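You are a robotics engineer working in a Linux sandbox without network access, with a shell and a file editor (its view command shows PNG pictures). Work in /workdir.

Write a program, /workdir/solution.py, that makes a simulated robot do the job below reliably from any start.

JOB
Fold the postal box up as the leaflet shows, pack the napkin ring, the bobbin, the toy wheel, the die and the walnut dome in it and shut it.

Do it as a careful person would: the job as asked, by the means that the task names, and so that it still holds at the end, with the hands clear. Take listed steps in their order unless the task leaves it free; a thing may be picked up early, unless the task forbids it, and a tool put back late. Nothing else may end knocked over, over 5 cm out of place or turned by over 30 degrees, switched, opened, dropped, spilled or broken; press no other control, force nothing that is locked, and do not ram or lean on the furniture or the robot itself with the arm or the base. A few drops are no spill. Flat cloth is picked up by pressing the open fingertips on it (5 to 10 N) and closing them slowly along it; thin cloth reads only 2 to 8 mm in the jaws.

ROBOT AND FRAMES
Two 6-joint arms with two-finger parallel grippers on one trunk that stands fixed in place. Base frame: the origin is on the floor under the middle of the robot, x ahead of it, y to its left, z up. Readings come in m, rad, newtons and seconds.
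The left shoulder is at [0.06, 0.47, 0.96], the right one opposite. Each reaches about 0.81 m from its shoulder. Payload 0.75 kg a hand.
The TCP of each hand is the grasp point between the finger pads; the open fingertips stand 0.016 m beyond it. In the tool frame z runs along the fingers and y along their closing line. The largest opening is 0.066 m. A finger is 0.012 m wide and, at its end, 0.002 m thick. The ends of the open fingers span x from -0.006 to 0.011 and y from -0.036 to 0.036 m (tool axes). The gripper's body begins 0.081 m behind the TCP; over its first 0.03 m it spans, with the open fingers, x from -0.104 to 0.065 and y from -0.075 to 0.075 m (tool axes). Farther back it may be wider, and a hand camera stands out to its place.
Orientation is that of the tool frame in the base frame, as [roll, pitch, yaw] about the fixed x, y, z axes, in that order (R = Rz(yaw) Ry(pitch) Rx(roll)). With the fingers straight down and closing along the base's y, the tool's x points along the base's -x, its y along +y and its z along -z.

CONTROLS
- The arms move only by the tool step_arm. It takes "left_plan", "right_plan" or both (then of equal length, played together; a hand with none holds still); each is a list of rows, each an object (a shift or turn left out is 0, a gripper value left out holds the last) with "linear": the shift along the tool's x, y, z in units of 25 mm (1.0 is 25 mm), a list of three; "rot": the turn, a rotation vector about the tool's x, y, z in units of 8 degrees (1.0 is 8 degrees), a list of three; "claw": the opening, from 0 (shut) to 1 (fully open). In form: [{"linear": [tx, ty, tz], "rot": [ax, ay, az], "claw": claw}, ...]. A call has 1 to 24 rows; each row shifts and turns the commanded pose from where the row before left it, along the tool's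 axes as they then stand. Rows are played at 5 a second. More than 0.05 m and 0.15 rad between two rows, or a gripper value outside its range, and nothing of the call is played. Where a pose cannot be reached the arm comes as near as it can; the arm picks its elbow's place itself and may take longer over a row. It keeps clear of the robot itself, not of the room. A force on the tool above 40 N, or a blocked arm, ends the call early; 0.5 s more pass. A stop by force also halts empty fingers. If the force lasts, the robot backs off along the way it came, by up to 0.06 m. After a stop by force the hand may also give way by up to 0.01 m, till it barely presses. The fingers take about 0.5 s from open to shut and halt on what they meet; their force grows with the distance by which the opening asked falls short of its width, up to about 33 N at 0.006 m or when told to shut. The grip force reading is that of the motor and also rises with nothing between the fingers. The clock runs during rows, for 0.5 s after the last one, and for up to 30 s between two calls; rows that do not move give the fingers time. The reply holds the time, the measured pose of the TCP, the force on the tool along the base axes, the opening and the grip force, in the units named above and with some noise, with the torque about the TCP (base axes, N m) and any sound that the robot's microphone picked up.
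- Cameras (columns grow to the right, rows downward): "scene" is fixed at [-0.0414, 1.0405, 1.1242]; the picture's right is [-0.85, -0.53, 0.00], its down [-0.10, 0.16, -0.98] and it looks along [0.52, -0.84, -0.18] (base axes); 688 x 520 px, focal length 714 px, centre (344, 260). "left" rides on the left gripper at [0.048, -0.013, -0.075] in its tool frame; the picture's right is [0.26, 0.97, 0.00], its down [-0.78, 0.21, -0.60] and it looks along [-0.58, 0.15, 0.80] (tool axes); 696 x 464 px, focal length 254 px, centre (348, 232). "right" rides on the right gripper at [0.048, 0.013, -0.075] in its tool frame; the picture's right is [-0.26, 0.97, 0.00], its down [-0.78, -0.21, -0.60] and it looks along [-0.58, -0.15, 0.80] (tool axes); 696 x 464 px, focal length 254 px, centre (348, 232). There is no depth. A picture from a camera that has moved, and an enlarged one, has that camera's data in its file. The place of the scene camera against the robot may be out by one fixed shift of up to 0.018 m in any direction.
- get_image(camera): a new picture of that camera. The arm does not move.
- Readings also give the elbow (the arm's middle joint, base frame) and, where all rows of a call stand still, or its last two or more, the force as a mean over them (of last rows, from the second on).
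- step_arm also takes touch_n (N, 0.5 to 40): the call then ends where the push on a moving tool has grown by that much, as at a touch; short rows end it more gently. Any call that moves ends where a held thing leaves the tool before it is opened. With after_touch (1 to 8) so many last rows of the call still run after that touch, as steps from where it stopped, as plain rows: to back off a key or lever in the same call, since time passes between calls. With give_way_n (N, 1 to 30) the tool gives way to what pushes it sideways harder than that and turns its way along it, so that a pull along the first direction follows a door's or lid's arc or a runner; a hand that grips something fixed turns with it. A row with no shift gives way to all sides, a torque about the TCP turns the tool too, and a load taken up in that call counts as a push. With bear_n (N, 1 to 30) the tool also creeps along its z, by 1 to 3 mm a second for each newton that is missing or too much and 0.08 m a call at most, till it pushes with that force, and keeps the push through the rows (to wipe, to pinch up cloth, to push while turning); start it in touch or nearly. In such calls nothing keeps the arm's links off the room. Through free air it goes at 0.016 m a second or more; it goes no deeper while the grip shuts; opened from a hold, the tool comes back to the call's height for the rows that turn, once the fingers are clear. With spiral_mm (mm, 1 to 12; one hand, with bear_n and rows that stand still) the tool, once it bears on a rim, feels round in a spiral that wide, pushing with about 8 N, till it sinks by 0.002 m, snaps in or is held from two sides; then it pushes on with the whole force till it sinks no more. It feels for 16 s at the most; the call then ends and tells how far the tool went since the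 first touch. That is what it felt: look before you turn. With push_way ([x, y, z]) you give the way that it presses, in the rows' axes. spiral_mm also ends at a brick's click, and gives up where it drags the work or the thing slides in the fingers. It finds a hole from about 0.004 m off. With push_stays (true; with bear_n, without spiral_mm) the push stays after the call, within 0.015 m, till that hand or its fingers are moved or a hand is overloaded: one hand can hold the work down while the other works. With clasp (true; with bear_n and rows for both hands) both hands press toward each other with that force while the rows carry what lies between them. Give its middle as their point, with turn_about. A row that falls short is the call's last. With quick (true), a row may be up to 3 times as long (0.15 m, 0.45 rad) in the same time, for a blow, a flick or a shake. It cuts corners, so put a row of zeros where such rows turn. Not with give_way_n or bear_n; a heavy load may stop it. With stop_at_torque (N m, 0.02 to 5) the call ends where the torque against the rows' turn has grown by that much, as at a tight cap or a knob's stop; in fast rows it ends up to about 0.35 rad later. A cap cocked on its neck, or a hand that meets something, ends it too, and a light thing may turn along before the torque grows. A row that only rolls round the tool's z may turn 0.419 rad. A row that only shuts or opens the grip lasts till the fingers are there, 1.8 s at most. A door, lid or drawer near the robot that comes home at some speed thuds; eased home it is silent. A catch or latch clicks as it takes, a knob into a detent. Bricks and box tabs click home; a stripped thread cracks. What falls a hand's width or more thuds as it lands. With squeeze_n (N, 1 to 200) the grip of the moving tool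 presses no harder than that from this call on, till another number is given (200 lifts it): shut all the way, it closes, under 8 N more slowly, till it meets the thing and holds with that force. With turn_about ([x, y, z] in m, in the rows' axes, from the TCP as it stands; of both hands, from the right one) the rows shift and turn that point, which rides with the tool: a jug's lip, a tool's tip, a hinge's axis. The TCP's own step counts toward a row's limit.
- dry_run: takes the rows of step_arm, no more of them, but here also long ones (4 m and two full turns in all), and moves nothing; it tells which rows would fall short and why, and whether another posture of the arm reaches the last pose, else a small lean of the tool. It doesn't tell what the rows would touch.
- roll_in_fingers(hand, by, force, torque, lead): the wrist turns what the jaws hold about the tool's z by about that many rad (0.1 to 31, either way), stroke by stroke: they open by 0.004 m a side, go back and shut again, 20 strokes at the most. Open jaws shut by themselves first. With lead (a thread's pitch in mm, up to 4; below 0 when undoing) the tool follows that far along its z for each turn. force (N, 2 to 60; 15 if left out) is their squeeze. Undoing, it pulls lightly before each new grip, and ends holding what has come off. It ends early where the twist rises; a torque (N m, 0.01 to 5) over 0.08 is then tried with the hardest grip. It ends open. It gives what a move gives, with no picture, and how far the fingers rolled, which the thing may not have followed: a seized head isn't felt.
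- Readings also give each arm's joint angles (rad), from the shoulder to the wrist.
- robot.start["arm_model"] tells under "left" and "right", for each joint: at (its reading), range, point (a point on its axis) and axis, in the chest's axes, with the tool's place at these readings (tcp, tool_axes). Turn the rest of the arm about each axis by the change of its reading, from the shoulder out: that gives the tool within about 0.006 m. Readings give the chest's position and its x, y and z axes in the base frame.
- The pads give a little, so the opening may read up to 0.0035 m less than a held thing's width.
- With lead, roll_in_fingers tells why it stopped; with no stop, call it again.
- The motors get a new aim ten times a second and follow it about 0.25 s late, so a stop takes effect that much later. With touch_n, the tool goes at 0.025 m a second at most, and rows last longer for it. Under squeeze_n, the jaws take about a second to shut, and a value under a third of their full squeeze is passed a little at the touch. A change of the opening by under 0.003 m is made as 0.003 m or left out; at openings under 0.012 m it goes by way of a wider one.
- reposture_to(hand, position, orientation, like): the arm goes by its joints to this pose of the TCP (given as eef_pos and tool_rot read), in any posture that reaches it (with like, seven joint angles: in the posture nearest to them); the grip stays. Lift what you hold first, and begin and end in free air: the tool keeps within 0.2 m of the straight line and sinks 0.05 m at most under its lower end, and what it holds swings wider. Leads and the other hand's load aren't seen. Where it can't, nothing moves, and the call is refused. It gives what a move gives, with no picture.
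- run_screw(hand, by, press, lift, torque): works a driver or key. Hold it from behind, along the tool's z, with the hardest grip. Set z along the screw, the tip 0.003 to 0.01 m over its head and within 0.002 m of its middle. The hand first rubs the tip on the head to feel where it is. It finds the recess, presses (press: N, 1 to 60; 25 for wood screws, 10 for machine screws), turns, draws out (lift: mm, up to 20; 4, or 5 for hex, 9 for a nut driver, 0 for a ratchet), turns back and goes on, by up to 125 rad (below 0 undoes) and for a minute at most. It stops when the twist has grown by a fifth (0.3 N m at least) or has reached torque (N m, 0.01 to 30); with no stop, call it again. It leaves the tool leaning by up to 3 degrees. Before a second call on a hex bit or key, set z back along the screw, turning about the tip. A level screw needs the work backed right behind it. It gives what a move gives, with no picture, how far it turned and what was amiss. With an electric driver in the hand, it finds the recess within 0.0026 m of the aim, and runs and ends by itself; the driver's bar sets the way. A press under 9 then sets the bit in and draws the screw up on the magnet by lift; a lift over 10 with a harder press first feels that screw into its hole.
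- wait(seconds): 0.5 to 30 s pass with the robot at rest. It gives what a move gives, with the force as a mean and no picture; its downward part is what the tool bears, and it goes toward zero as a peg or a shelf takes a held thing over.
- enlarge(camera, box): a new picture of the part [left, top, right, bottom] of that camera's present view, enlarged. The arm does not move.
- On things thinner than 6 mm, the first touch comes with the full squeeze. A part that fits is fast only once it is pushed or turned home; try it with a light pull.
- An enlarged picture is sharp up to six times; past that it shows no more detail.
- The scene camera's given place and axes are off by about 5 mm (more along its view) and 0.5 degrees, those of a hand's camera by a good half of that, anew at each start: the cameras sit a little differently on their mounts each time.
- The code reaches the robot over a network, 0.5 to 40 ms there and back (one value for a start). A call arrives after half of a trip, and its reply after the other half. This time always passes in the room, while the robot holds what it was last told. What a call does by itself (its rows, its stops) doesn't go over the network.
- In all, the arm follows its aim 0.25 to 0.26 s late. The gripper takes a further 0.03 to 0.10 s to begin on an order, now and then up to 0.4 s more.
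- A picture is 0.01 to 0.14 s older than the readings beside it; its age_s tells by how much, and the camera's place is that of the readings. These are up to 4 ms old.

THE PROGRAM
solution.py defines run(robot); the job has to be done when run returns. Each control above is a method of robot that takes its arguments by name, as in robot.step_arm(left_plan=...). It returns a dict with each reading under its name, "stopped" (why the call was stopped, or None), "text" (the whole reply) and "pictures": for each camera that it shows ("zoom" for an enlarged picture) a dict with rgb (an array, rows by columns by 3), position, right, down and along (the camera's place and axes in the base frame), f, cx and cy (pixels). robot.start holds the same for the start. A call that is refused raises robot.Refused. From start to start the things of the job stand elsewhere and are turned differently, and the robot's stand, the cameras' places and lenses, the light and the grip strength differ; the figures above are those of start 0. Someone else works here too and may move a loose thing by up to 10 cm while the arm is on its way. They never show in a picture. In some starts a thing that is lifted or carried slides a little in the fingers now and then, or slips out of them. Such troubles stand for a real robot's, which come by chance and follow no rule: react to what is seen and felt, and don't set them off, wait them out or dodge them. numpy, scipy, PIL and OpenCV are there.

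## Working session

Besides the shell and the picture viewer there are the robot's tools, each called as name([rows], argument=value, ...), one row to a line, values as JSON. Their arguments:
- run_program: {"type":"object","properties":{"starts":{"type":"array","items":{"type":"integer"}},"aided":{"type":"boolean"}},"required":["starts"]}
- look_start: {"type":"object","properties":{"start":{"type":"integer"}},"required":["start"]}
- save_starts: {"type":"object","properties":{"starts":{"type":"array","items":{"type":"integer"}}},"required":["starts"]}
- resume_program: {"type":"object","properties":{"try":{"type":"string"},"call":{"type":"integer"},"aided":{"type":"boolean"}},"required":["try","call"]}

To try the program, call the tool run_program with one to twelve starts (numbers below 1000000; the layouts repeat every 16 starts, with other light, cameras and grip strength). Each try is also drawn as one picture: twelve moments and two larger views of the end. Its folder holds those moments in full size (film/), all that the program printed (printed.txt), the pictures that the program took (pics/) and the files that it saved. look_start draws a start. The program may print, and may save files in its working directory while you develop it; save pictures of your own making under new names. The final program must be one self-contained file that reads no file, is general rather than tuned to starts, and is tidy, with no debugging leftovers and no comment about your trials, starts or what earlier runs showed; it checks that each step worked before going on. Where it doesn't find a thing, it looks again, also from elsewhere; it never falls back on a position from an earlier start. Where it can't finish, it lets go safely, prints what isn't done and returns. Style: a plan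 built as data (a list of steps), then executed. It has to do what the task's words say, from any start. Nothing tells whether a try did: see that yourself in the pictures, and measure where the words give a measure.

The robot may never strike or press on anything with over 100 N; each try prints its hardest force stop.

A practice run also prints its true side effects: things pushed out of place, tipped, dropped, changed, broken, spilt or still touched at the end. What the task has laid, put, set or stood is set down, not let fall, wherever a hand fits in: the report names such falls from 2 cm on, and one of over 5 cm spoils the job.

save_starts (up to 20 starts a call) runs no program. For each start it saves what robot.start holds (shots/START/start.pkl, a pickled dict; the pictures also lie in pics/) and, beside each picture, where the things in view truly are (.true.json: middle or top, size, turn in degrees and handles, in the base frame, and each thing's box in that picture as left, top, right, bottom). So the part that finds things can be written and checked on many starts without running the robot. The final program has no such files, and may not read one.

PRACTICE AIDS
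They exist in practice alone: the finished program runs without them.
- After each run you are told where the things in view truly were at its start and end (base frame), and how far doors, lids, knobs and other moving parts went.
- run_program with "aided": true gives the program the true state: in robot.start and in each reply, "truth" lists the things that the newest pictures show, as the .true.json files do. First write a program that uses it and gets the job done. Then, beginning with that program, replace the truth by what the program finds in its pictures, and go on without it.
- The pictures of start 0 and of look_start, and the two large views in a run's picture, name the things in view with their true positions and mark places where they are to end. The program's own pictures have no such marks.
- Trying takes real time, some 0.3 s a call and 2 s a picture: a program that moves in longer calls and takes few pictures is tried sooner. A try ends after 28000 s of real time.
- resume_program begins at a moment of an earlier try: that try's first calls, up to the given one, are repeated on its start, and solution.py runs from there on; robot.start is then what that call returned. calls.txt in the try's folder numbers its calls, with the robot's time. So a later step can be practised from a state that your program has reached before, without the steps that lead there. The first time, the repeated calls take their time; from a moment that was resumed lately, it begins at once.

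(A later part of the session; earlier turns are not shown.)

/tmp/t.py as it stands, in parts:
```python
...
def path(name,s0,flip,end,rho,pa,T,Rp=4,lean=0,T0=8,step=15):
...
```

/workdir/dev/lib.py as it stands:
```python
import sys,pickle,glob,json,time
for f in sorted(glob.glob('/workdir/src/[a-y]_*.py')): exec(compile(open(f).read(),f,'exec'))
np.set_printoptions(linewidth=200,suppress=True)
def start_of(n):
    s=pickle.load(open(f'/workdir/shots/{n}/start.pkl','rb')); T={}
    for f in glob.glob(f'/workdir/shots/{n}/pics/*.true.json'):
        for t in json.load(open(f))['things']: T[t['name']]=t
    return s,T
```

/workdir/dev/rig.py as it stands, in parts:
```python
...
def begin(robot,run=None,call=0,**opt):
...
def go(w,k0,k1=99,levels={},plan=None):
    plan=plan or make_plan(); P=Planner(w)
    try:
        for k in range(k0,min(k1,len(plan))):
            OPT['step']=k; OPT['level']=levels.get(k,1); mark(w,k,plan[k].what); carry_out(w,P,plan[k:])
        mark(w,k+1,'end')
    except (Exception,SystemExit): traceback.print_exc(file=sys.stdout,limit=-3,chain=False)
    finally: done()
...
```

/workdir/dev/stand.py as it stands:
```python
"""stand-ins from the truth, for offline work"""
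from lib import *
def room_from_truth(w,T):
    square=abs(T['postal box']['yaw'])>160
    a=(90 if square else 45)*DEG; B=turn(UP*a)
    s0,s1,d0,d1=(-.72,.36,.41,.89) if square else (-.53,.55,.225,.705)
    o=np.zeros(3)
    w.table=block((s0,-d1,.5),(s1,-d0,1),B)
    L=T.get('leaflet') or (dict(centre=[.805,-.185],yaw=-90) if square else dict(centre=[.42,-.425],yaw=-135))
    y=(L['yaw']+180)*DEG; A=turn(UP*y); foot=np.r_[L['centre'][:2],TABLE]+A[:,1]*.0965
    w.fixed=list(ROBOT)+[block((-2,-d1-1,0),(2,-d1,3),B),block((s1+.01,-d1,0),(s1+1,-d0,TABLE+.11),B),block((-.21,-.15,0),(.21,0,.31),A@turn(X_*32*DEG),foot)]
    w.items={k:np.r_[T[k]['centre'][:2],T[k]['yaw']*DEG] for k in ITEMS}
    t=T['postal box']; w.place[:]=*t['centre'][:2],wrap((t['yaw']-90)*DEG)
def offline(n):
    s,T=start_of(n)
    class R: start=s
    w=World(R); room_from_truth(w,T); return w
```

```bash
cd /workdir; cat src/f_world.py src/m_run.py dev/rig.py
```

```text
# ---------------------------------------------------------------- what the robot knows

LOCAL = np.r_[[0.7 * MM] * 3, [0.2 * DEG] * 3]                  # pose error that changes from place to place
ARM_ERRORS = np.r_[np.array([0.3, 0.6, 0.8, 1, 1.8, 3.5]) * DEG, [1 * MM] * 3, [2.5 * MM] * 3, LOCAL]
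HANDS = ("left", "right")
SIGHT = unit([-0.13, 0, 1])                                     # where a hand camera sees clear of the fingers
ITEMS = {"napkin ring": (42, 28), "bobbin": (34, 32), "toy wheel": (41, 20), "die": (30, 30),
         "walnut dome": (40, 28)}                               # width and height, mm


def box_frame(place):
    """Origin and axes of the box frame for a place (x, y, heading), or for many."""
    x, y, heading = np.moveaxis(np.asarray(place, float), -1, 0)
    c, s, zero = np.cos(heading), np.sin(heading), 0 * x
    B = np.stack([np.stack(row, -1) for row in ((c, -s, zero), (s, c, zero), (zero, zero, zero + 1))], -2)
    return np.stack([x, y, zero + TABLE + HALF], -1), B


def item_solid(name, at, floor=TABLE):
    width, height = np.array(ITEMS[name]) * MM
    radius = width / 2 * (1.35 if name == "die" else 1)
    return block((-radius, -radius, 0), (radius, radius, height), origin=np.r_[at[:2], floor], corner=radius)


class World:
    """The arms, the box and the things round it; one filter follows the arms' errors and the box's place."""

    def __init__(self, robot):
        self.robot = robot
        self.x = np.zeros(39)
        self.P = np.diag(np.r_[ARM_ERRORS, ARM_ERRORS, 0, 0, 0] ** 2)
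        self.arms = {hand: Arm(robot, hand, self.x[18 * k:18 * k + 18]) for k, hand in enumerate(HANDS)}
        self.arms["left"].other, self.arms["right"].other = self.arms["right"], self.arms["left"]
        self.angles = dict.fromkeys(NAMES[1:], 0.0)
        self.table = None                                       # the top as a solid
        self.fixed = list(ROBOT)                                # solids to keep clear of
        self.items = {}                                         # x, y and turn of each thing that lies on the table
        self.packed = {}                                        # the same of each that lies in the box

    @property
    def place(self):
        return self.x[36:]

    def to_base(self, pose):
        t, B = box_frame(self.place)
        return (t + B @ pose[0], B @ pose[1], *pose[2:])

    def to_box(self, pose):
        t, B = box_frame(self.place)
        return ((pose[0] - t) @ B, B.T @ pose[1], *pose[2:])

    def point_in_box(self, at):
        t, B = box_frame(self.place)
        return (at - t) @ B

    def disturbed(self, shift=5 * MM, spin=2 * DEG):
        """The box may have moved by about so much."""
        self.P[36:, 36:] += np.diag([shift, shift, spin]) ** 2

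    def shift(self, place):
        """The box, and what is in it, has gone to another place."""
        local = {name: self.point_in_box(np.r_[at[:2], 0]) for name, at in self.packed.items()}
        self.place[:] = place
        for name, at in local.items():
            self.packed[name][:2] = self.to_base((at, np.eye(3)))[0][:2]

    def camera(self, hand):
        arm = self.arms[hand]
        p, R = arm.pose()
        return p + R @ arm.mount[0], R @ arm.mount[1]

    def picture(self, hand):
        return self.robot.get_image(camera=hand)["pictures"][hand]

    def fit(self, hand, view, free=(), reaches=(24, 16, 10, 6, 4, 3), spread=8 * DEG):
        """Fit the card's edges in a hand's picture. Gives the fit and what the filter needs to take it in."""
        arm, k = self.arms[hand], 18 * HANDS.index(hand)
        keep, arm.travel, near = np.exp(-arm.travel / 0.7), 0.0, slice(k + 12, k + 18)
        self.x[near] *= keep
        self.P[near] *= keep
        self.P[:, near] *= keep
        self.P[near, near] += np.diag(LOCAL ** 2) * (1 - keep ** 2)
        (p, R), (t, B), c = arm.pose(), box_frame(self.place), self.camera(hand)[0]
        H, lever = np.zeros((6, 39)), np.eye(6)
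        lever[:3, 3:] = -skew(c - p)
        H[:, k:k + 6], H[:, near] = lever @ forward(hand, arm.q)[2], lever
        H[:3, k + 6:k + 9], H[:3, k + 9:k + 12] = R, np.eye(3)
        H[0, 36] = H[1, 37] = H[5, 38] = -1
        H[:3, 38] = -cross(UP, c - t)
        H = np.vstack([B.T @ H[:3], B.T @ H[3:]])
        prior = np.eye(6 + len(free)) * spread ** 2
        prior[:6, :6] = S = H @ self.P @ H.T + np.diag([0.2 * MM] * 3 + [0.05 * DEG] * 3) ** 2
        fit = view.fit(*self.to_box(self.camera(hand)), self.angles, free, prior, reaches)
        return fit and dict(fit, gain=self.P @ H.T @ np.linalg.inv(S), prior=S)

    def take_in(self, fit):
        self.x += fit["gain"] @ fit["x"][:6]
        self.P -= fit["gain"] @ (fit["prior"] - fit["cov"][:6, :6]) @ fit["gain"].T
        self.angles = fit["angles"]

    # ---- moves in free air

    def obstacles(self, hand, but=None, arms=True, thick=4 * MM):
        """All solids that this arm has to keep clear of."""
        t, B = box_frame(self.place)
        solids = self.fixed + [(t + B @ c, B @ R, half, 0) for c, R, half, _ in panel_solids(self.angles, thick)]
        solids += [item_solid(name, at) for name, at in {**self.items, **self.packed}.items() if name != but]
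        return solids + self.other_arm(hand) * arms

    def other_arm(self, hand):
        other = self.arms[hand].other
        links = link_points(other.hand, other.q, *other.pose())
        return [block(at - 0.035, at + 0.035) for at in links] + hand_solids(*other.pose(), other.width)

    def crowded(self, hand, pose):
        """Whether the other arm is in the way of a hand that goes to this pose."""
        return distance(placed(BODY, *pose[:2]), self.other_arm(hand)).min() < 0.05

    def gaps(self, hand, p, R, opening):
        """How far the arm stays from everything at each of these tool poses."""
        solids = self.obstacles(hand)
        pts = np.concatenate([placed(BODY, p, R), fingers_at(p, R, opening)], -2)
        links = link_points(hand, np.nan_to_num(self.arms[hand].joints_for(p, R)), p, R)
        return np.minimum(np.minimum(distance(pts, solids), pts[..., 2] - TABLE).min(-1),
                          distance(links, solids).min(-1) - 0.035)

    def travel(self, hand, pose):
        """Bring a hand to a pose (p, R, opening) of the base frame, over whatever stands between."""
        arm = self.arms[hand]
        start, end = arm.goal, arm.joints_for(*pose[:2])
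        if np.isnan(end).any():
            raise Failed(f"out of the {hand} arm's reach")
        best = None
        for up in (0, 0.12, 0.25, 0.4, 0.6, 0.85):
            for back in (0, 0.35, 0.7)[:3 if up else 1]:
                lift = up * np.array([0, -1, back, 0, 0.3 * back, 0])
                corners = np.array([start, start + lift, end + lift, end])
                qs = np.vstack([np.linspace(a, b, int(np.abs(b - a).max() / 0.06) + 2)
                                for a, b in zip(corners, corners[1:])])
                p, R = (np.array(part) for part in zip(*map(arm.pose, qs)))
                gaps = self.gaps(hand, p, R, max(arm.width, pose[2]))
                ends = np.minimum(gaps[0] + 0.3 * np.linalg.norm(p - p[0], axis=1),
                                  gaps[-1] + 0.3 * np.linalg.norm(p - p[-1], axis=1))
                short = (np.minimum(ends - 3 * MM, 35 * MM) - gaps).max()
                if best is None or short < best[0] - 2 * MM:
                    best = short, gaps.min() - min(gaps[0], gaps[-1], 0), corners[1:]
            if best[0] <= 0:
                break
        if best[1] < -2 * MM:
            raise Failed(f"the {hand} arm has no free way")
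        arm.swing(best[2], pose[2])

    def ferry(self, hand, name, pose, height):
        """Carry a thing level to a pose, round the raised lid and whatever else stands higher."""
        arm, solids = self.arms[hand], self.obstacles(hand, name)
        (p0, R0), (p1, R1) = arm.pose(arm.goal), pose
        spin = wrap(np.arctan2(*(R1 @ R0.T)[1::-1, 0]))
        tip0, tip1, ts = p0 + R0 @ TIP, p1 + R1 @ TIP, np.linspace(0, 1, 25)[:, None]
        tip0[2], side, best = tip1[2], cross(UP, unit(tip1 - tip0 + 1e-6)), (-9, None)
        for bulge, whole in product((0, 0.06, -0.06, 0.12, -0.12, 0.2, -0.2), (0, -np.sign(spin))):
            tips = tip0 + (tip1 - tip0) * ts + side * bulge * np.sin(np.pi * ts)
            R = box_frame(ts * UP * (spin + 2 * np.pi * whole))[1] @ R0
            p = tips - R @ TIP
            q = arm.joints_for(p, R)
            if joint_margin(q) > -0.05 and np.abs(q[-1] - arm.joints_for(p1, R1)).max() < 0.1:
                load = tips * [1, 1, 0] + UP * (TABLE + height + 0.024)
                gap = min(distance(placed(BODY, p, R), solids).min() - 0.012, distance(load, solids).min() - 0.024,
                          distance(fingers_at(p, R, arm.width), solids).min() - 0.005)
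                score = min(gap, 0.004) - 0.01 * abs(bulge) - 0.002 * abs(whole)
                best = max(best, (score, list(zip(p, R))), key=lambda option: option[0])
        if best[0] < -0.008:
            raise Failed(f"there is no way to carry the {name}")
        arm.move(best[1][:1] + best[1][2::2], step=25 * MM, spin=8 * DEG, free=True)

    def rest(self, hand):
        """Draw an arm back over the robot's deck."""
        pose = tool_at(np.r_[shoulder(hand)[:2] + (0.22, 0), 1.08], -UP, Y_, 0, OPEN)
        if np.linalg.norm(self.arms[hand].pose()[0] - pose[0]) > 0.03:
            self.travel(hand, pose)

    def vantages(self, hand, target, reach, tilts, lowest=0.0):
        """Tool poses from which a hand's camera sees a point from so far, with how far the joints have to go."""
        arm = self.arms[hand]
        sights = [leaning(tilt * DEG, level(side * DEG)) for tilt in tilts for side in range(0, 360, 30 if tilt else 360)]
        clear = axes(SIGHT, arm.mount[1][:, 0]).T
        R = np.array([axes(sight, level(yaw * DEG)) @ clear for sight in sights for yaw in range(0, 360, 20)])
        p = target - reach * R @ SIGHT - R @ arm.mount[0]
        q = arm.joints_for(p, R)
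        far = (np.abs(q - arm.goal) * [1, 1, 1, 0.5, 0.5, 0.5]).max(1)
        i = np.flatnonzero((joint_margin(q[:, None]) > 0.08) & (p[:, 2] > lowest))
        i = i[self.gaps(hand, p[i], R[i], OPEN) > 0.025] if len(i) else i
        return [((p[k], R[k], OPEN), far[k]) for k in i[np.argsort(far[i])]]

    # ---- looking at the box

    def look(self, hand, free=()):
        """Check and refine the box's place from where the hand is."""
        view = View(self.picture(hand))
        fit = self.fit(hand, view, free, spread=3 * DEG)
        seen(self, hand, fit, free)
        if fit and fit["good"].mean() > 0.55:
            self.take_in(fit)

    def inspect(self, hand, free=()):
        """Look at the box from where its edges tell most about its place and these panels' angles."""
        arm, frames, options = self.arms[hand], panel_frames(self.angles), []
        pts = place_edges(frames, UP, np.isin(EDGE_PANEL, CARRIED[free[-1]] if free else range(8)))[0]
        target = self.to_base((pts.mean(0) * 0.8, np.eye(3)))[0]
        for reach in (0.24, 0.32):
            near = self.vantages(hand, target, reach, (0, 18, 36, 52), TABLE + 0.11)[:90]
            for pose, far in near[:10] + near[10::3]:
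                camera = self.to_box((pose[0] + pose[1] @ arm.mount[0], pose[1] @ arm.mount[1]))
                options.append((arm.view.doubt(*camera, self.angles, free) + 0.8 * far, pose))
        if not options:
            raise Failed(f"the {hand} hand can't see the box")
        self.travel(hand, min(options, key=lambda option: option[0])[1])
        measure(self, hand, free, min(option[0] for option in options))


# ---------------------------------------------------------------- the job

def make_plan():
    plan = [Fold(f"{side} side", *angles) for side in ("right", "left") for angles in ((24, 30), (55, 68), (84, 89))]
    plan += [Ear(f"{side} {end} ear") for end in ("front", "back") for side in ("right", "left")]
    plan += [Fold("inner wall", 16, 21), Fold("inner wall", 52, 62), Lock()]
    plan += [Fold(name, *angles) for name, last in (("right lid wing", (88, 94)), ("left lid wing", (88, 94)),
                                                    ("lid flap", (94, 99))) for angles in ((50, 68), last)]
    return plan + [Lift(), Swing(shut=False), *map(Pack, ITEMS), Swing(shut=True)]


def let_go(world):
    """After a mishap: take the weight off, open the fingers and lift the hands clear."""
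    for arm in world.arms.values():
        try:
            p, R = arm.pose()
            if arm.tip()[2] < TABLE + 0.1 or arm.width < 0.03:
                arm.grip(min(OPEN, arm.width + 0.014), squeeze_n=200)
                arm.move([(p + UP * 0.02, R), (p + UP * 0.08, R)], step=12 * MM)
        except (Failed, world.robot.Refused) as trouble:
            print(f"While letting go: {trouble}.")


def carry_out(world, planner, steps):
    """Do the first of these steps, and try again till the pictures show it done."""
    step = steps[0]
    for _ in range(step.tries):
        if step.done(world):
            return
        try:
            way = planner.prepare(steps)
            if way.role is None:
                world.rest(HANDS[way.hand == "left"])
            step.do(world, way, *[planner] * isinstance(step, Pack))
        except (Failed, world.robot.Refused) as trouble:
            print(f"Trying to {step.what}: {trouble}.")
            let_go(world)
            world.find_box()
    if not step.done(world):
        raise Failed(f"could not {step.what}")
from lib import *
import lib, traceback
from stand import room_from_truth
class Counted:
    """counts the robot's calls so that a try can be resumed at a mark"""
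    def __init__(s,robot,n=0): s.r=robot; s.n=n; s.start=robot.start; s.Refused=robot.Refused; s.truth={}; s.clock=0
    def __getattr__(s,k):
        if k.startswith('_'): raise AttributeError(k)
        def call(**o):
            s.n+=1; r=getattr(s.r,k)(**o); s.clock=r.get('clock',s.clock)
            if r.get('pictures'): s.truth={t['name']:t for t in r.get('truth',[])}; TRUE.update(s.truth)
            for l in r['text'].split('\n'):
                if re.search('(?i)sound|microphone|click|thud|crack',l): print('   SOUND',s.n,l[:100])
            if k=='step_arm' and 'w' in OPT:
                h='left' if 'left_plan' in o else 'right'; a=OPT['w'].arms[h]
                LOG.append(dict(n=s.n,h=h,aim=inverse(h,*a.command),goal=a.goal.copy(),sense=a.sense.copy(),bias=a.bias.copy(),trim=a.trim.copy(),boost=a.boost,rows=len(o[h+'_plan']),r={k:v for k,v in r.items() if k.startswith(h) or k in('stopped','clock')},by=sys._getframe(3).f_code.co_name))
            if r.get('stopped'): print('   STOP',s.n,r['stopped'][:120])
            return r
        return call
LOG=[]; LAST={}; SHOTS=[]; TRUE={}; OPT=dict(level=1,sync=True,scene=False)
def tell(w):
    d={k[11:]:round(t['now']) for k,t in w.robot.truth.items() if 'now' in t}
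    for k,t in w.robot.truth.items():
        if k=='postal box': d['box']=(*t['centre'][:2],(t['yaw']-90)%360,t['tilt'])
        if k in ITEMS: d[k]=(*t['centre'],t['tilt'])
    def differs(a,b): return a!=b if np.isscalar(a) or np.isscalar(b) else (np.abs(np.subtract(a,b))>([.0025,.0025,1.5 if a[2]>1 else .002,1.5])).any()
    ch={k:v for k,v in d.items() if differs(LAST.get(k,0),v)}; LAST.update(ch)
    if ch: print('   T',w.robot.n,str(ch).replace("'",''))
_picture=World.picture
def picture(w,hand):
    pic=_picture(w,hand); n=w.robot.n
    cv2.imwrite(f'p{n:04d}.png',pic['rgb'][...,::-1]); a=w.arms[hand]
    SHOTS.append(dict(n=n,hand=hand,pic={k:v for k,v in pic.items() if k!='rgb'},cam=w.camera(hand),x=w.x.copy(),P=w.P.copy(),angles=dict(w.angles),q=a.q.copy(),width=a.width,mount=a.mount,travel=a.travel,truth=dict(TRUE),shown=list(w.robot.truth),tag=sys._getframe(1).f_code.co_name,step=OPT.get('step'),items=pickle.loads(pickle.dumps((w.items,w.packed)))))
    tell(w); return pic
World.picture=picture
def true_angles(w): return {**w.angles,**{k[11:]:t['now']*DEG for k,t in TRUE.items() if 'now' in t and k[11:] in PANELS}}
def true_place(): t=TRUE['postal box']; return np.r_[t['centre'][:2],wrap((t['yaw']-90)*DEG)]
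def scene_shot(w):
    pic=OPT['scenepic']; c,R=stated_camera(pic); t,B=box_frame(w.place)
    px,d=project(pic,c,R,t+B@(-.04,0,.06)); h=pic['f']*.17/d
    box=[int(max(0,px[0]-h*1.3)),int(max(0,px[1]-h)),int(min(688,px[0]+h*1.3)),int(min(520,px[1]+h))]
    z=w.robot.enlarge(camera='scene',box=box)['pictures']['zoom']; cv2.imwrite(f's{w.robot.n:04d}.png',z['rgb'][...,::-1]); tell(w)
def note(w,arm,tag,level=1):
    if w is None: print('     ',tag,arm.force.round()); return
    t=[(w.point_in_box(arm.tip(f))/MM).round(1) for f in (1,-1)]; g=arm.pose(arm.goal); p=arm.pose()
    B=box_frame(w.place)[1]
    print(f'  {w.robot.n} {tag}: {arm.hand[0]} tips {t[0]} {t[1]} lag {((g[0]-p[0])@B/MM).round(1)} F {(arm.force@B).round()} w {arm.width/MM:.1f}/{arm.opening/MM:.1f} sq {arm.squeeze:.0f}'.replace('  ',' ').replace('  ',' '))
    if level>1 and OPT['level']>1:
        if OPT['scene']: scene_shot(w)
        else: w.picture(arm.hand)
def report(w,route):
    B=w.table[1]; f=lambda pl:f'{(pl[:2]@B[:2,:2]*[1,-1]).round(3)} {pl[2]/DEG:.0f}'
    pl,ways,ch,_,c=route[0]; way=chosen(ways,ch)
    print(f'  route from {f(w.place)} ->',f(pl) if (pl!=w.place).any() else 'here',way.hand,f'cost {way.cost:.2f} score {1.3-c**(1/3):.2f}',{k:v for k,v in way.__dict__.items() if k in('most','flip','tilt','grip','top','figures')},(way.jaws.flip,way.jaws.lean) if hasattr(way,'jaws') else '')
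def seen(w,hand,fit,free):
    if fit is None: print('  look: no fit'); return
    ta=true_angles(w); x=w.x+fit['gain']@fit['x'][:6]; e=x[36:]-true_place()
    print(f"  {w.robot.n} look {hand[0]} n {len(fit['good'])} good {fit['good'].mean():.2f} dx {(fit['x'][:3]/MM).round(1)} err {(e[:2]/MM).round(1)} {wrap(e[2])/DEG:.1f}",{k:(round(fit['angles'][k]/DEG),round(ta[k]/DEG)) for k in free} or '')
def measure(w,hand,free,doubt):
    view=View(w.picture(hand)); SHOTS[-1]['free']=list(free); w.angles=true_angles(w)
    fit=w.fit(hand,view,free)
    if not fit or fit['good'].mean()<.7:
        print('  SYNC place'); w.shift(true_place()); w.disturbed(); fit=w.fit(hand,view,free)
    print(f'  doubt {doubt:.1f}',end=''); seen(w,hand,fit,free)
    if fit and fit['good'].mean()>.55: w.take_in(fit)
    w.angles=true_angles(w)
def spot(w,hand,name):
    w.picture(hand); SHOTS[-1]['name']=name; t=TRUE[name]; w.items[name]=np.r_[t['centre'][:2]+(w.place-true_place())[:2],t['yaw']*DEG]
def lost(w,name,at): print('LOST',name,at); raise SystemExit
def find_box(w):
    w.robot.get_image(camera='scene'); w.angles=true_angles(w); w.shift(true_place()); w.disturbed(); OPT['fails']=OPT.get('fails',0)+1
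    if OPT['fails']>OPT.get('maxfails',2): raise SystemExit
    w.inspect('right')
World.spot=spot; World.lost=lost; World.find_box=find_box
lib.note=note; lib.report=report; lib.seen=seen; lib.measure=measure
def state(w,k):
    d={k:v for k,v in w.__dict__.items() if k not in('robot','arms')}
    return pickle.dumps((d,{h:{k:v for k,v in a.__dict__.items() if k not in('robot','errors','view','other')} for h,a in w.arms.items()},LAST,TRUE,k))
def mark(w,k,extra=''):
    open(f'mark{w.robot.n}.pkl','wb').write(state(w,k)); print('MARK',w.robot.n,f'{w.robot.clock:.0f}s {time.time()-OPT["t0"]:.0f}s  [{k}]',extra); done()
def begin(robot,run=None,call=0,**opt):
    sys.stdout=open('out.txt','w',buffering=1); OPT.update(opt,t0=time.time())
    w=World(Counted(robot,call)); k=0; OPT['w']=w
    if run:
        d,arms,last,true,k=pickle.load(open(glob.glob(f'/workdir/runs/{run}*/mark{call}.pkl')[0],'rb'))
        w.x[:]=d.pop('x'); w.__dict__.update(d); LAST.update(last); TRUE.update(true)
        for h,a in w.arms.items(): a.__dict__.update(arms[h])
        pics=pickle.load(open(glob.glob(f'/workdir/runs/{run}*/pics.pkl')[0],'rb'))
    else: pics=robot.start['pictures']; TRUE.update({t['name']:t for t in robot.start.get('truth',[])})
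    pickle.dump(pics,open('pics.pkl','wb')); OPT['scenepic']=pics['scene']
    for h,a in w.arms.items(): a.view=View(pics[h])
    return w,k
def truth_survey(w):
    pics=w.robot.start['pictures']
    for h,a in w.arms.items(): a.mount,g=fit_mount(pics[h],h,a.width); print(h,g)
    room_from_truth(w,TRUE); w.disturbed(.005,.02); w.rest('left'); w.inspect('right'); w.rest('right'); w.inspect('left')
def go(w,k0,k1=99,levels={},plan=None):
    plan=plan or make_plan(); P=Planner(w)
    try:
        for k in range(k0,min(k1,len(plan))):
            OPT['step']=k; OPT['level']=levels.get(k,1); mark(w,k,plan[k].what); carry_out(w,P,plan[k:])
        mark(w,k+1,'end')
    except (Exception,SystemExit): traceback.print_exc(file=sys.stdout,limit=-3,chain=False)
    finally: done()
def done(): pickle.dump(SHOTS,open('shots.pkl','wb')); pickle.dump(LOG,open('log.pkl','wb'))
```

resume_program(try="071_start3", call=489, aided=true)

```text
start 3: the program ran to its end; ended at 1028 s after 69 calls; force stops 0; side effects: none; picture: runs/079_start3/film.png
truly, at the start (base frame, m): postal box middle [0.255, -0.203, 0.741], turned 140.0 degrees; napkin ring middle [0.468, 0.046, 0.754], turned -119.0 degrees; postal box inside top [0.254, -0.204, 0.743], turned 140.0 degrees; bobbin middle [0.523, 0.001, 0.756], turned -124.0 degrees; toy wheel middle [0.474, -0.061, 0.75], turned -117.0 degrees; die middle [0.605, -0.07, 0.755], turned -96.0 degrees; walnut dome middle [0.562, -0.12, 0.754], turned -128.0 degrees; leaflet middle [0.421, -0.423, 0.873], turned -136.0 degrees; postal box left side middle [0.334, -0.269, 0.741], turned to 0.0 degrees (shut 90.0, open 0.0); postal box left back ear middle [0.265, -0.352, 0.741], turned to 0.0 degrees (shut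 90.0, open 0.0); postal box left front ear middle [0.405, -0.184, 0.741], turned to -0.0 degrees (shut 90.0, open 0.0); postal box right front ear middle [0.247, -0.052, 0.741], turned to -0.0 degrees (shut 90.0, open 0.0); postal box inner wall middle [0.356, -0.082, 0.741], turned to 0.0 degrees (shut 90.0, open 0.0); postal box wall top middle [0.34, -0.101, 0.741], turned to 0.0 degrees (shut 90.0, open 0.0); postal box back wall middle [0.185, -0.286, 0.741], turned to -0.0 degrees (shut 90.0, open 0.0); postal box left lid wing middle [0.189, -0.427, 0.741], turned to 0.0 degrees (shut 90.0, open 0.0)
truly, at the end (base frame, m): postal box middle [0.311, -0.158, 0.741], turned 134.0 degrees; napkin ring middle [0.598, 0.047, 0.754], turned -134.0 degrees; postal box inside top [0.31, -0.159, 0.743], turned 134.0 degrees; bobbin middle [0.684, -0.182, 0.756], turned 161.0 degrees; toy wheel middle [0.578, -0.185, 0.75], turned -132.0 degrees; die middle [0.605, -0.07, 0.755], turned -96.0 degrees; walnut dome middle [0.627, -0.126, 0.754], turned -129.0 degrees; postal box wall top middle [0.37, -0.1, 0.785], turned to 80.8 degrees (shut 90.0, open 0.0); postal box inner wall middle [0.368, -0.102, 0.764], turned to 98.1 degrees (shut 90.0, open 0.0); postal box front wall middle [0.373, -0.097, 0.763], turned to 89.4 degrees (shut 90.0, open 0.0); postal box right side middle [0.253, -0.1, 0.763], turned to 88.8 degrees (shut 90.0, open 0.0); postal box left side middle [0.368, -0.217, 0.763], turned to 88.8 degrees (shut 90.0, open 0.0); postal box right back ear middle [0.208, -0.178, 0.763], turned to 80.0 degrees (shut 90.0, open 0.0); postal box left back ear middle [0.289, -0.26, 0.763], turned to 81.8 degrees (shut 90.0, open 0.0); postal box back wall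 middle [0.233, -0.234, 0.741], turned to 0.0 degrees (shut 90.0, open 0.0); leaflet middle [0.421, -0.423, 0.873], turned -136.0 degrees
truly, parts that move: postal box left side turns from 90 (shut) to 0 (open) degrees: 0 at the start, 0 to 88.8 on the way, 88.8 at the end; postal box left back ear turns from 90 (shut) to 0 (open) degrees: 0 at the start, 0 to 81.9 on the way, 81.8 at the end; postal box left front ear turns from 90 (shut) to 0 (open) degrees: -0 at the start, -0 to 91.6 on the way, 89.5 at the end; postal box right front ear turns from 90 (shut) to 0 (open) degrees: -0 at the start, -0 to 93.1 on the way, 89.5 at the end; postal box inner wall turns from 90 (shut) to 0 (open) degrees: 0 at the start, 0 to 122.5 on the way, 98.1 at the end; postal box wall top turns from 90 (shut) to 0 (open) degrees: 0 at the start, 0 to 82.5 on the way, 80.8 at the end; postal box back wall turns from 90 (shut) to 0 (open) degrees: -0 at the start, -0 to 0.2 on the way, 0 at the end; postal box left lid wing turns from 90 (shut) to 0 (open) degrees: 0 at the start, 0 to 0 on the way, 0 at the end
```

```bash
cd /workdir; cat dev/o.sh; W=170 dev/o.sh 079 'wedge|sweep'; cat src/l_plan.py
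```

```text
#!/bin/bash
# o.sh run [exclude-regex]
for f in /workdir/runs/$1*/out.txt; do echo "== $f"; grep -Ev "look [lr].*good (1.00|0.9)${2:+|$2}" $f | sed -E 's/ [rl] tips//; s/\. /  /g; s/\.\]/]/g; s/  +/ /g; s/\[ /[/g; s/ \]/]/g' | cut -c1-${W:-150}; done
== /workdir/runs/079_start3/out.txt
MARK 489 0s 0s [12] lock the front wall
 route from [0.109 0.336] 44 -> here left cost 0.31 score 0.84 {'tilt': -45} (1, -27)
 496 look r n 77 good 0.74 dx [2.1 -0.1 0.1] err [1.7 -5.9] -0.9 
 502 pin: [-20.5 -0.6 0] [-23.7 1.3 0] lag [2 -0.4 1.4] F [-5 0 23] w 3.7/4.0 sq 0
 503 look l n 105 good 0.54 dx [0.3 -1.3 0.3] err [1.6 -6] -0.8 {'front wall': (0, 0), 'wall top': (22, 22), 'inner wall': (43, 42)}
 506 low: [144.2 21.1 0.4] [97.9 21.4 46.4] lag [-1.6 0.7 2.1] F [3 -0 9] w 65.3/66.0 sq 0
 518 upright: [88.7 19.6 34.7] [42.1 19.9 81.4] lag [0.9 2.1 -4.5] F [5 -3 -3] w 66.0/66.0 sq 0
 T 519 {front wall: 91, right front ear: 93, left side: 82, right side: 80}
 520 roll 57: [88.7 23.3 40.6] [58.7 23.6 70.5] lag [0.8 -1.3 -1] F [2 -5 -3] w 42.3/41.6 sq 1
 521 roll 78: [91.1 23.9 29.4] [56.2 23.7 58.3] lag [-1.9 -1.8 0.8] F [1 2 0] w 45.3/45.3 sq 0
 522 roll 91: [94 23.8 24.3] [57.2 23.3 45.9] lag [-4.4 -1.5 5.9] F [1 1 0] w 42.6/42.4 sq 1
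 523 roll 104: [93.6 19.7 30.8] [56.7 19.3 45.6] lag [-4 2.4 -0.7] F [0 4 0] w 39.8/39.2 sq 1
 525 roll 116: [93.3 20.1 30.1] [57.6 19.6 38.7] lag [-3.7 2.1 -0.1] F [1 2 5] w 36.8/35.9 sq 0
 526 roll 128: [91.1 20.4 32] [59.7 20 34.3] lag [-2.3 1.7 -1.7] F [2 6 5] w 31.5/32.3 sq 1
 STOP 527 stopped in row 3 (left hand): the held thing left the tool; the commanded pose is now the measured one
 529 roll 140: [88.6 19.7 34.1] [60.4 19.5 31.8] lag [0.4 2.4 -4.2] F [4 6 2] w 28.3/28.6 sq 4
 STOP 530 stopped in row 2 (left hand): the held thing left the tool; the commanded pose is now the measured one
 532 roll 152: [87.8 20 31] [64.4 20 29] lag [1 1.9 -6.4] F [-0 -2 4] w 23.5/24.3 sq 4
 STOP 533 stopped in row 2 (left hand): the held thing left the tool; the commanded pose is now the measured one
 535 roll 168: [86.7 19.8 25.3] [71.2 19.8 24] lag [1.7 2 -6.3] F [-0 -0 7] w 15.6/17.1 sq 3
 T 538 {wall top: 42, inner wall: 122, front wall: 90, right front ear: 90, left front ear: 90, right side: 87, left side: 87}
 look: no fit
 544 pin: [79.3 -62.8 46.8] [79.3 -61.7 47.7] lag [1.8 0.1 3.3] F [-4 2 22] w 1.4/4.0 sq 0
 544 pressed: [91 24.1 16.7] [72.7 24.1 15] lag [1.4 -2 2.4] F [-1 2 2] w 18.4/17.1 sq 1
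 T 545 {inner wall: 106, wall top: 61, left side: 88, right side: 88}
 SOUND 546 heard: click, click
 STOP 546 stopped in row 2 (left hand): the held thing left the tool; the commanded pose is now the measured one
 548 pressed: [88.1 25 13] [78.3 25 12.1] lag [-0.1 0.1 -0] F [-1 -2 -0] w 9.9/9.5 sq 3
 T 549 {inner wall: 98, wall top: 82, left side: 89, right side: 89}
 T 558 {wall top: 81, front wall: 89, box: (0.311, -0.158, 44.0, 0)}
 SYNC place
 doubt 13.0 558 look l n 60 good 0.63 dx [1.4 8.5 0] err [4.5 -6.8] -0.2 {'front wall': (89, 89), 'wall top': (81, 81), 'inner wall': (98, 98)}
MARK 558 1028s 78s [13] end


# ---------------------------------------------------------------- where the box has to lie for each step

ENOUGH = 0.15                                                   # the least score at which a way is taken


def fitness(way, hand, places, world, solids):
    """How well a hand can go a way with the box at each place; 1 is ample room in the joints and all round."""
    t, B = box_frame(places)
    fit = np.full(len(places), -1.0)
    wrists = placed(way.p - 0.2 * way.R[..., 2], t, B) - shoulder(hand)
    i = np.flatnonzero((wrists ** 2).sum(2).max(1) < 0.602 ** 2)
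    if len(i):
        p, R = placed(way.p, t[i], B[i]), B[i, None] @ way.R
        q = inverse(hand, p, R)
        fit[i] = np.minimum(joint_margin(q) / 0.12, -distance(placed(way.support, t[i], B[i]), [world.table]).max(1) / 0.012)
        p, R, q, i = (part[fit[i] > 0] for part in (p, R, q, i))
    if len(i):
        gaps = np.minimum(distance(placed(way.outline, t[i], B[i]), solids).min(1),
                          distance(link_points(hand, q, p, R), solids).min((1, 2)) - 0.035)
        fit[i] = np.minimum(fit[i], gaps / 0.015)
    return np.minimum(fit, 1.3) - way.cost


def best_ways(ways, places, world, solids):
    """For each place the best score, and the numbers of that way, of its hand and of the other hand's ways."""
    front = int(level(world.place[2]) @ (shoulder("right") - shoulder("left")) > 0)
    best, choice, known = np.full(len(places), -1.0), np.zeros((len(places), 4), int), {}
    for k in np.argsort([way.cost for way in ways]):
        way = ways[k]
        if not all(len(suit) for _, suit in way.helpers):
            continue
        for h in {None: (0, 1), "left": (0,), "right": (1,), "front": (front,), "back": (1 - front,)}[way.role]:
            i = np.flatnonzero(best < 1.3 - way.cost)
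            score, picked = fitness(way, HANDS[h], places[i], world, solids), np.tile([k, h, 0, 0], (len(i), 1))
            for n, (holders, suit) in enumerate(way.helpers):
                if (h, n) not in known:
                    known[h, n] = np.array([fitness(other, HANDS[1 - h], places, world, solids) for other in holders])
                scores = known[h, n][suit][:, i]
                score, picked[:, 2 + n] = np.minimum(score, scores.max(0)) + 0.01 * score, suit[scores.argmax(0)]
            better = score > best[i]
            best[i[better]], choice[i[better]] = score[better], picked[better]
    return best, choice


def chosen(ways, choice):
    way = ways[choice[0]]
    way.hand, way.holders = HANDS[choice[1]], [holders[k] for (holders, _), k in zip(way.helpers, choice[2:])]
    for holder in way.holders:
        holder.hand = HANDS[1 - choice[1]]
    return way


def card_points(angles):
    """Points along the card's cut edges and over its panels, box frame."""
    frames = panel_frames(angles)
    grid = np.array(list(product(np.arange(-320, 180, 30), np.arange(-120, 121, 30)))) * MM
    return np.vstack([place_edges(frames, UP, slice(None, None, 5))[0]] + [
        grid[inside(PANELS[name]["poly"], grid)] @ R[:, :2].T + t for name, (R, t) in frames.items()])


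def lying(stages, places, world):
    """How well the card lies at each place, at all these angles: clear of what stands round it, its base on the table."""
    t, B = box_frame(places)
    base = np.c_[PANELS["base"]["poly"], np.zeros(4)]
    pts = np.unique(np.vstack([card_points(angles) for angles in stages]).round(4), axis=0)
    return np.minimum(distance(placed(pts, t, B), world.fixed).min(1) / 0.012,
                      -distance(placed(base, t, B), [world.table]).max(1) / 0.01)


def stages_of(step, angles):
    """The card's angles before a step, half way and after it."""
    after = step.result(angles)
    return [angles, {name: (angles[name] + after[name]) / 2 for name in angles}, after]


def low_points(angles, ways=()):
    """Where the card and the hands come as low as the things stand, box frame."""
    pts = np.vstack([card_points(angles), *(way.outline for way in ways)])
    return pts[pts[:, 2] < 0.042]


class Planner:
    """Chooses a place of the box for each step, gets it there, and clears the things out of its way."""

    def __init__(self, world):
        self.world, self.known, self.tables, self.reaches = world, {}, {}, {}
        self.passed_on = set()
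        centre, axes_of, half, _ = world.table

        def grid(margin, *steps):
            spans = (np.arange(margin - size, size - margin, step) for size, step in zip(half, steps))
            return centre[:2] + np.array(list(product(*spans))) @ axes_of[:2, :2].T

        square = np.arctan2(*axes_of[1::-1, 0])
        square += np.pi * (abs(wrap(square - world.place[2])) > np.pi / 2)
        headings = {round(wrap(square + a * DEG - world.place[2]) / (4 * DEG)) for a in (-10, 0, 10)} | {0}
        places = np.array([(*spot, world.place[2] + k * 4 * DEG) for spot in grid(0.08, 0.02, 0.012) for k in headings])
        near = np.min([np.linalg.norm(places[:, :2] - shoulder(hand)[:2], axis=1) for hand in HANDS], 0) < 0.7
        self.places = places[near & (lying([dict.fromkeys(NAMES[1:], 90 * DEG)], places, world) > 0.5)]
        spots = grid(0.04, 0.02, 0.02)
        free = distance(np.c_[spots, np.full(len(spots), TABLE + 0.045)], world.fixed) > 0.045
        self.spots = spots[free & (np.linalg.norm(spots - world.place[:2] - 0.25 * level(square)[:2], axis=1) < 0.45)]

    def ways(self, step, angles):
        key = step, getattr(step, "direct", None), *(round(a / (6 * DEG)) for a in angles.values())
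            self.known[key] = step.ways(angles)

    def scores(self, step, angles, places, slack=0.0):
        """The step's ways, with the best score and the choice among them at each place."""
        ways, lies = self.ways(step, angles), lying(stages_of(step, angles), places, self.world) + slack
        score, choice = np.full(len(lies), -1.0), np.zeros((len(lies), 4), int)
        score[lies > 0], choice[lies > 0] = best_ways(ways, places[lies > 0], self.world, self.world.fixed)
        return ways, np.minimum(score, lies), choice

    def room_left(self, ways, choice, angles, places, names):
        """How far the card and the hand stay from each of these things, at each place."""
        t, B = box_frame(places)
        at = np.einsum("kni,nij->nkj", np.array([self.world.items[name] for name in names]).reshape(-1, 1, 3) - t, B)
        gaps = cKDTree(low_points(angles)[:, :2]).query(at[..., :2])[0]
        for k in np.unique(choice[:, 0]):
            pts, i = ways[k].outline[ways[k].outline[:, 2] < 0.042, :2], choice[:, 0] == k
            gaps[i] = np.minimum(gaps[i], cKDTree(pts).query(at[i, :, :2])[0])
        return gaps

    def route(self, steps, stuck=()):
        """For each step a place of the box, the way that suits there, the card's angles and the cost."""
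        world, places, names = self.world, np.vstack([self.world.place, self.places]), list(self.world.items)
        moved = np.array(list(product((0, 1), repeat=len(names))), bool).reshape(2 ** len(names), -1)
        value = (0.4 * moved.sum(1) ** 2 + moved @ [50 * (name in stuck) for name in names])[:, None]
        last = np.zeros(1, int)
        angles, stages, stay, loaded = world.angles, [], True, bool(world.packed)
        for step in steps:
            if isinstance(step, Pack) and step.name in names:
                step.direct = frozenset(key for key, (score, _) in picks(world, step.name).items() if score.max() > ENOUGH)
            key = step, getattr(step, "direct", None)
            if key not in self.tables:
                self.tables[key] = angles, *self.scores(step, angles, self.places)
            planned, ways, score, choice = self.tables[key]
            here = self.scores(step, planned if stages else angles, places[:1], 0.5) if stay else (ways, [-1], choice[:1])
            score, choice, stay = np.r_[here[1], score], np.vstack([here[2], choice]), here[1][0] > ENOUGH
            i = np.flatnonzero(score >= min(ENOUGH, score.max()))
            cost = np.where(score[i] > ENOUGH, (1.3 - np.minimum(score[i], 1.3)) ** 3, 20)
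            gaps = np.vstack([self.room_left(w, choice[k], angles, places[k], names) + slack
                              for w, k, slack in ((here[0], i[i == 0], 0.008), (ways, i[i > 0], 0))])
            apart = np.linalg.norm(places[last, None, :2] - places[i, :2], axis=2)
            spin = np.abs(wrap(places[last, None, 2] - places[i, 2]))
            moving = np.where(spin <= 1.8 * apart, 0.8 + 2 * apart + spin, 30) * (last[:, None] != i) * (1 + loaded)
            total = value[:, :, None].astype("f4") + moving.astype("f4")
            value = total.min(1) + cost + 40 * (~moved @ (gaps < 0.04).T)
            stages.append((i, total.argmin(1), cost, (here[0], ways), choice, angles))
            angles, last = step.result(angles), i
            if isinstance(step, Pack):
                moved, loaded = moved | (np.array(names) == step.name), True
        (subset, k), route = np.unravel_index(value.argmin(), value.shape), []
        for i, before, cost, ways, choice, angles in stages[::-1]:
            route.insert(0, (places[i[k]], ways[int(i[k] > 0)], choice[i[k]], angles, cost[k]))
            k = before[subset, k]
        return route

    def taken(self, route):
        """The table's ground that the card and the low parts of the hands need along a route."""
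        last = self.world.place
        pts = [placed(low_points(self.world.angles), *box_frame(last))]
        for place, ways, choice, angles, _ in route:
            pts.append(placed(low_points(angles, [ways[choice[0]]]), *box_frame(place)))
            between = np.linspace(last, place, int(np.linalg.norm((place - last)[:2]) / 0.03) + 2)[1:-1]
            pts += list(placed(low_points(angles), *box_frame(between)))
            last = place
        return cKDTree(np.vstack(pts)[:, :2])

    def reach(self, hand, lean):
        """How well a hand, at a lean, can hold a thing on each spot of the bare table."""
        if (hand, lean) not in self.reaches:
            p, R = holding("walnut dome", self.spots, lean, YAWS)
            score = np.minimum(joint_margin(inverse(hand, p, R)[..., None, :]) / 0.12, 1.3)
            i, j = np.nonzero(score > 0)
            score[i, j] = np.minimum(score[i, j], distance(placed(CORNERS, p[i, j], R[j]), self.world.fixed).min(1) / 0.02)
            self.reaches[hand, lean] = score.max(1) - (lean / 75) ** 2
        return self.reaches[hand, lean]

    def free_spots(self, name, ground):
        others = np.array([at[:2] for other, at in self.world.items.items() if other != name] + [(9, 9)])
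        return (np.linalg.norm(self.spots[:, None] - others, axis=2).min(1) > 0.068) & (ground.query(self.spots)[0] > 0.048)

    def stand(self, name, merit, onward):
        """Stand a thing on the spot of the highest merit that it can be brought to and taken on from."""
        world, best = self.world, (0, None)
        options, was = picks(world, name), world.items[name]
        can = np.max([np.minimum(score.max(), self.reach(*key)) for key, (score, _) in options.items()] + [0 * merit], 0)
        merit = np.where((can > 0) & (merit > 0), merit + np.minimum(can, 0.6), 0) - np.linalg.norm(self.spots - was[:2], axis=1)
        for k in np.argsort(-merit)[:40]:
            choice = merit[k] > 0 and best[0] < 0.5 and transport(world, name, options, self.spots[k])
            if choice:
                world.items[name] = np.r_[self.spots[k], choice[4]]
                best = max(best, (min(choice[0], onward()), k), key=lambda option: option[0])
                world.items[name] = was
        return best[1] is not None and carry(world, name, self.spots[best[1]])

    def park(self, name, ground):
        """Stand a thing off this ground, or else where the other hand can take it there."""
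        def easily():
            return max((score.max() - abs(lean) / 150 for (_, lean), (score, _) in picks(self.world, name).items()), default=0)

        keys, free = list(product(HANDS, LEANS)), self.free_spots(name, ground)
        handy = np.max([self.reach(*key) - abs(key[1]) / 100 for key in keys], 0) * free
        if self.stand(name, handy, easily):
            return True
        if name in self.passed_on:
            return False
        self.passed_on.add(name)
        tried = picks(self.world, name)
        onward = np.max([np.minimum(self.reach(*key), np.minimum(self.reach(*key), handy).max())
                         for key in keys if key not in tried] + [0 * handy], 0)
        return self.stand(name, onward * self.free_spots(name, self.taken([])), easily)

    def bring_nearer(self, name, to):
        """Stand a thing where a hand can take it on to a place in the box."""
        def onward():
            return (transport(world, name, picks(world, name), to, floor) or [0])[0]

        world, floor = self.world, TABLE + 2 * HALF
        merit = np.max([np.minimum(self.reach(hand, lean), hold_scores(
            world, hand, name, to, lean, YAWS, ITEMS[name][0] * MM + 0.008, floor).max()) for hand, lean in product(HANDS, LEANS)], 0)
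        self.stand(name, merit * self.free_spots(name, self.taken([])), onward)

    def drag(self, to):
        """Press both fingertips on the card and slide it to a place, or as far that way as one hand can."""
        world, ways = self.world, []
        start, walls = world.place.copy(), panel_solids(world.angles, 5 * MM)
        held = [item_solid(name, np.r_[world.point_in_box(np.r_[at[:2], 0])[:2]], HALF) for name, at in world.packed.items()]
        spots = [(u, v) for u in (0, 35, -35) for v in (0, 35, -35)]
        spots += [(-180, 0), (-240, 0)] * (bend(world.angles, "back wall") < 3)
        for (u, v), yaw, lean, opening in product(spots, range(0, 360, 45), (0, 15, -15, 30, -30, 42, -42), (56, 8)):
            if opening > 8 or held:
                R = axes(-UP, level(yaw * DEG)) @ turn(Y_ * lean * DEG)
                at = np.array([u, v, 1.5 + 4.8 * abs(sin(lean))]) * MM
                pose = at - R @ TIP, R, opening * MM
                tips = [at * [1, 1, 0] + s * R[:, 1] * opening * MM / 2 for s in (1, -1)]
                way = Way([raised(pose, 0.06), pose], (lean / 60) ** 2 + np.hypot(u + 40, v) / 900 + (opening < 56) / 4, tips)
                if way.room(walls, walls + held) > 0:
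                    ways.append(way)
        across = world.table[1][:2, 1]
        sideways = np.r_[across * ((to - start)[:2] @ across), 0]
        for corner in (to, start + sideways, to - sideways):
            path = np.linspace(start, corner, 7)
            lies = lying([world.angles], path, world)
            if lies.min() > min(lies[0], lies[-1], 0.6) - 0.2 and np.linalg.norm((corner - start)[:2]) > 0.01:
                break
        else:
            path = np.linspace(start, to, 7)
        solids = world.fixed + [item_solid(*item) for item in world.items.items()]
        scores = np.array([[np.minimum.accumulate(fitness(way, hand, path, world, solids)) for hand in HANDS] for way in ways])
        merit = np.where(scores > ENOUGH, scores + np.arange(7), -1)[..., 1:]
        k, h, far = np.unravel_index(merit.argmax(), merit.shape)
        if merit.max() < 0:
            raise Failed("no hand can slide the box")
        self.slide(ways[k], world.arms[HANDS[h]], path[far + 1])

    def slide(self, way, arm, end):
        world, start = self.world, self.world.place.copy()
        world.rest(HANDS[arm.hand == "left"])
        world.travel(arm.hand, world.to_base(way.pose(0)))
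        world.look(arm.hand)
        if np.linalg.norm((world.place - start)[:2]) > 0.025:
            return
        start = world.place.copy()
        pose = world.to_base(way.pose(1))
        arm.move([raised(pose, 10 * MM)], step=12 * MM, free=True)
        arm.move([pose], step=4 * MM, rest=0)
        arm.bear(pose, 14)
        first, length = arm.tip(), np.linalg.norm((end - start)[:2])
        pull = np.r_[unit((end - start)[:2]), 0] * 5
        for part in np.array_split(np.linspace(start, end, int(length / 0.012) + 5)[1:], int(length / 0.06) + 1):
            arm.press([(t + B @ way.p[1], B @ way.R[1]) for t, B in zip(*box_frame(part))], 14, step=14 * MM, shove=pull)
            note(world, arm, "drag")
        share = (arm.tip() - first)[:2] @ (end - start)[:2] / length ** 2
        p, R = arm.pose()
        arm.move([(p + UP * 0.015, R), (p + UP * 0.08, R, OPEN)], step=15 * MM)
        world.shift(start + (end - start) * np.clip(share, 0, 1.1))
        world.disturbed(4 * MM + 0.05 * length, 3 * DEG)
        world.inspect(arm.hand)

    def prepare(self, steps):
        """Make the first of these steps possible, and give the way to do it."""
        world, stuck = self.world, set()
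        for _ in range(16):
            route = self.route(steps, stuck)
            place, ways, choice, _, cost = route[0]
            report(world, route)
            if cost > 10:
                raise Failed("there is no place for the box where the hands can do this")
            now, moving = self.taken(route[:1]), (place != world.place).any()
            in_way = [name for name, at in world.items.items() if now.query(at[:2])[0] < 0.03 + 0.008 * moving
                      and name not in stuck and (moving or not isinstance(steps[0], Pack))]
            if in_way:
                in_way.sort(key=lambda name: -max((score.max() for score, _ in picks(world, name).values()), default=0))
                ground = self.taken(route)
                stuck = set() if any(self.park(name, ground) for name in in_way) else stuck | set(in_way)
            elif moving:
                self.drag(place)
            else:
                return chosen(ways, choice)
        raise Failed("the box could not be brought into place")
```

```bash
cd /workdir; cat > dev/s.sh <<'E'
#!/bin/bash
# s.sh run call k1 [levels] [opts]
cat > /workdir/solution.py <<F
import sys; sys.path.insert(0,'/workdir/dev')
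from rig import *
def run(robot):
    w,k=begin(robot,'$1',$2,${5:-maxfails=1}); go(w,k,$3,levels={$4})
F
E
chmod +x dev/s.sh; dev/s.sh 079_start3 558 19
```

```text
(no output)
```

resume_program(try="079_start3", call=558, aided=true)

```text
start 3: the program ran to its end; ended at 1473 s after 237 calls; force stops 0; side effects: none; picture: runs/080_start3/film.png
truly, at the start (base frame, m): postal box middle [0.255, -0.203, 0.741], turned 140.0 degrees; napkin ring middle [0.468, 0.046, 0.754], turned -119.0 degrees; postal box inside top [0.254, -0.204, 0.743], turned 140.0 degrees; bobbin middle [0.523, 0.001, 0.756], turned -124.0 degrees; toy wheel middle [0.474, -0.061, 0.75], turned -117.0 degrees; die middle [0.605, -0.07, 0.755], turned -96.0 degrees; walnut dome middle [0.562, -0.12, 0.754], turned -128.0 degrees; leaflet middle [0.421, -0.423, 0.873], turned -136.0 degrees; postal box left side middle [0.334, -0.269, 0.741], turned to 0.0 degrees (shut 90.0, open 0.0); postal box left back ear middle [0.265, -0.352, 0.741], turned to 0.0 degrees (shut 90.0, open 0.0); postal box left front ear middle [0.405, -0.184, 0.741], turned to -0.0 degrees (shut 90.0, open 0.0); postal box right front ear middle [0.247, -0.052, 0.741], turned to -0.0 degrees (shut 90.0, open 0.0); postal box inner wall middle [0.356, -0.082, 0.741], turned to 0.0 degrees (shut 90.0, open 0.0); postal box wall top middle [0.34, -0.101, 0.741], turned to 0.0 degrees (shut 90.0, open 0.0); postal box back wall middle [0.185, -0.286, 0.741], turned to -0.0 degrees (shut 90.0, open 0.0); postal box left lid wing middle [0.189, -0.427, 0.741], turned to 0.0 degrees (shut 90.0, open 0.0)
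truly, at the end (base frame, m): postal box middle [0.481, -0.026, 0.742], turned 134.0 degrees; napkin ring middle [0.598, 0.047, 0.754], turned -134.0 degrees; postal box inside top [0.48, -0.027, 0.743], turned 134.0 degrees; bobbin middle [0.684, -0.182, 0.756], turned 161.0 degrees; toy wheel middle [0.578, -0.185, 0.75], turned -132.0 degrees; die middle [0.516, 0.125, 0.755], turned -59.0 degrees; walnut dome middle [0.627, -0.126, 0.754], turned -129.0 degrees; postal box lid flap middle [0.273, -0.228, 0.758], turned to 99.3 degrees (shut 90.0, open 0.0); postal box right lid wing middle [0.275, -0.121, 0.758], turned to 95.7 degrees (shut 90.0, open 0.0); postal box lid middle [0.329, -0.173, 0.741], turned to 0.0 degrees (shut 90.0, open 0.0); postal box left lid wing middle [0.379, -0.229, 0.758], turned to 96.0 degrees (shut 90.0, open 0.0); postal box right back ear middle [0.378, -0.045, 0.763], turned to 79.8 degrees (shut 90.0, open 0.0); postal box back wall middle [0.403, -0.101, 0.742], turned to -0.0 degrees (shut 90.0, open 0.0); postal box left back ear middle [0.459, -0.128, 0.763], turned to 81.6 degrees (shut 90.0, open 0.0); leaflet middle [0.421, -0.423, 0.873], turned -136.0 degrees; postal box right side middle [0.424, 0.033, 0.763], turned to 88.6 degrees (shut 90.0, open 0.0)
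truly, parts that move: postal box left side turns from 90 (shut) to 0 (open) degrees: 0 at the start, 0 to 88.8 on the way, 88.6 at the end; postal box left back ear turns from 90 (shut) to 0 (open) degrees: 0 at the start, 0 to 81.9 on the way, 81.6 at the end; postal box left front ear turns from 90 (shut) to 0 (open) degrees: -0 at the start, -0 to 91.6 on the way, 89.5 at the end; postal box right front ear turns from 90 (shut) to 0 (open) degrees: -0 at the start, -0 to 93.1 on the way, 89.5 at the end; postal box inner wall turns from 90 (shut) to 0 (open) degrees: 0 at the start, 0 to 122.5 on the way, 98.4 at the end; postal box wall top turns from 90 (shut) to 0 (open) degrees: 0 at the start, 0 to 82.5 on the way, 80.5 at the end; postal box back wall turns from 90 (shut) to 0 (open) degrees: -0 at the start, -0.6 to 0.2 on the way, -0 at the end; postal box left lid wing turns from 90 (shut) to 0 (open) degrees: 0 at the start, 0 to 172 on the way, 96 at the end
```

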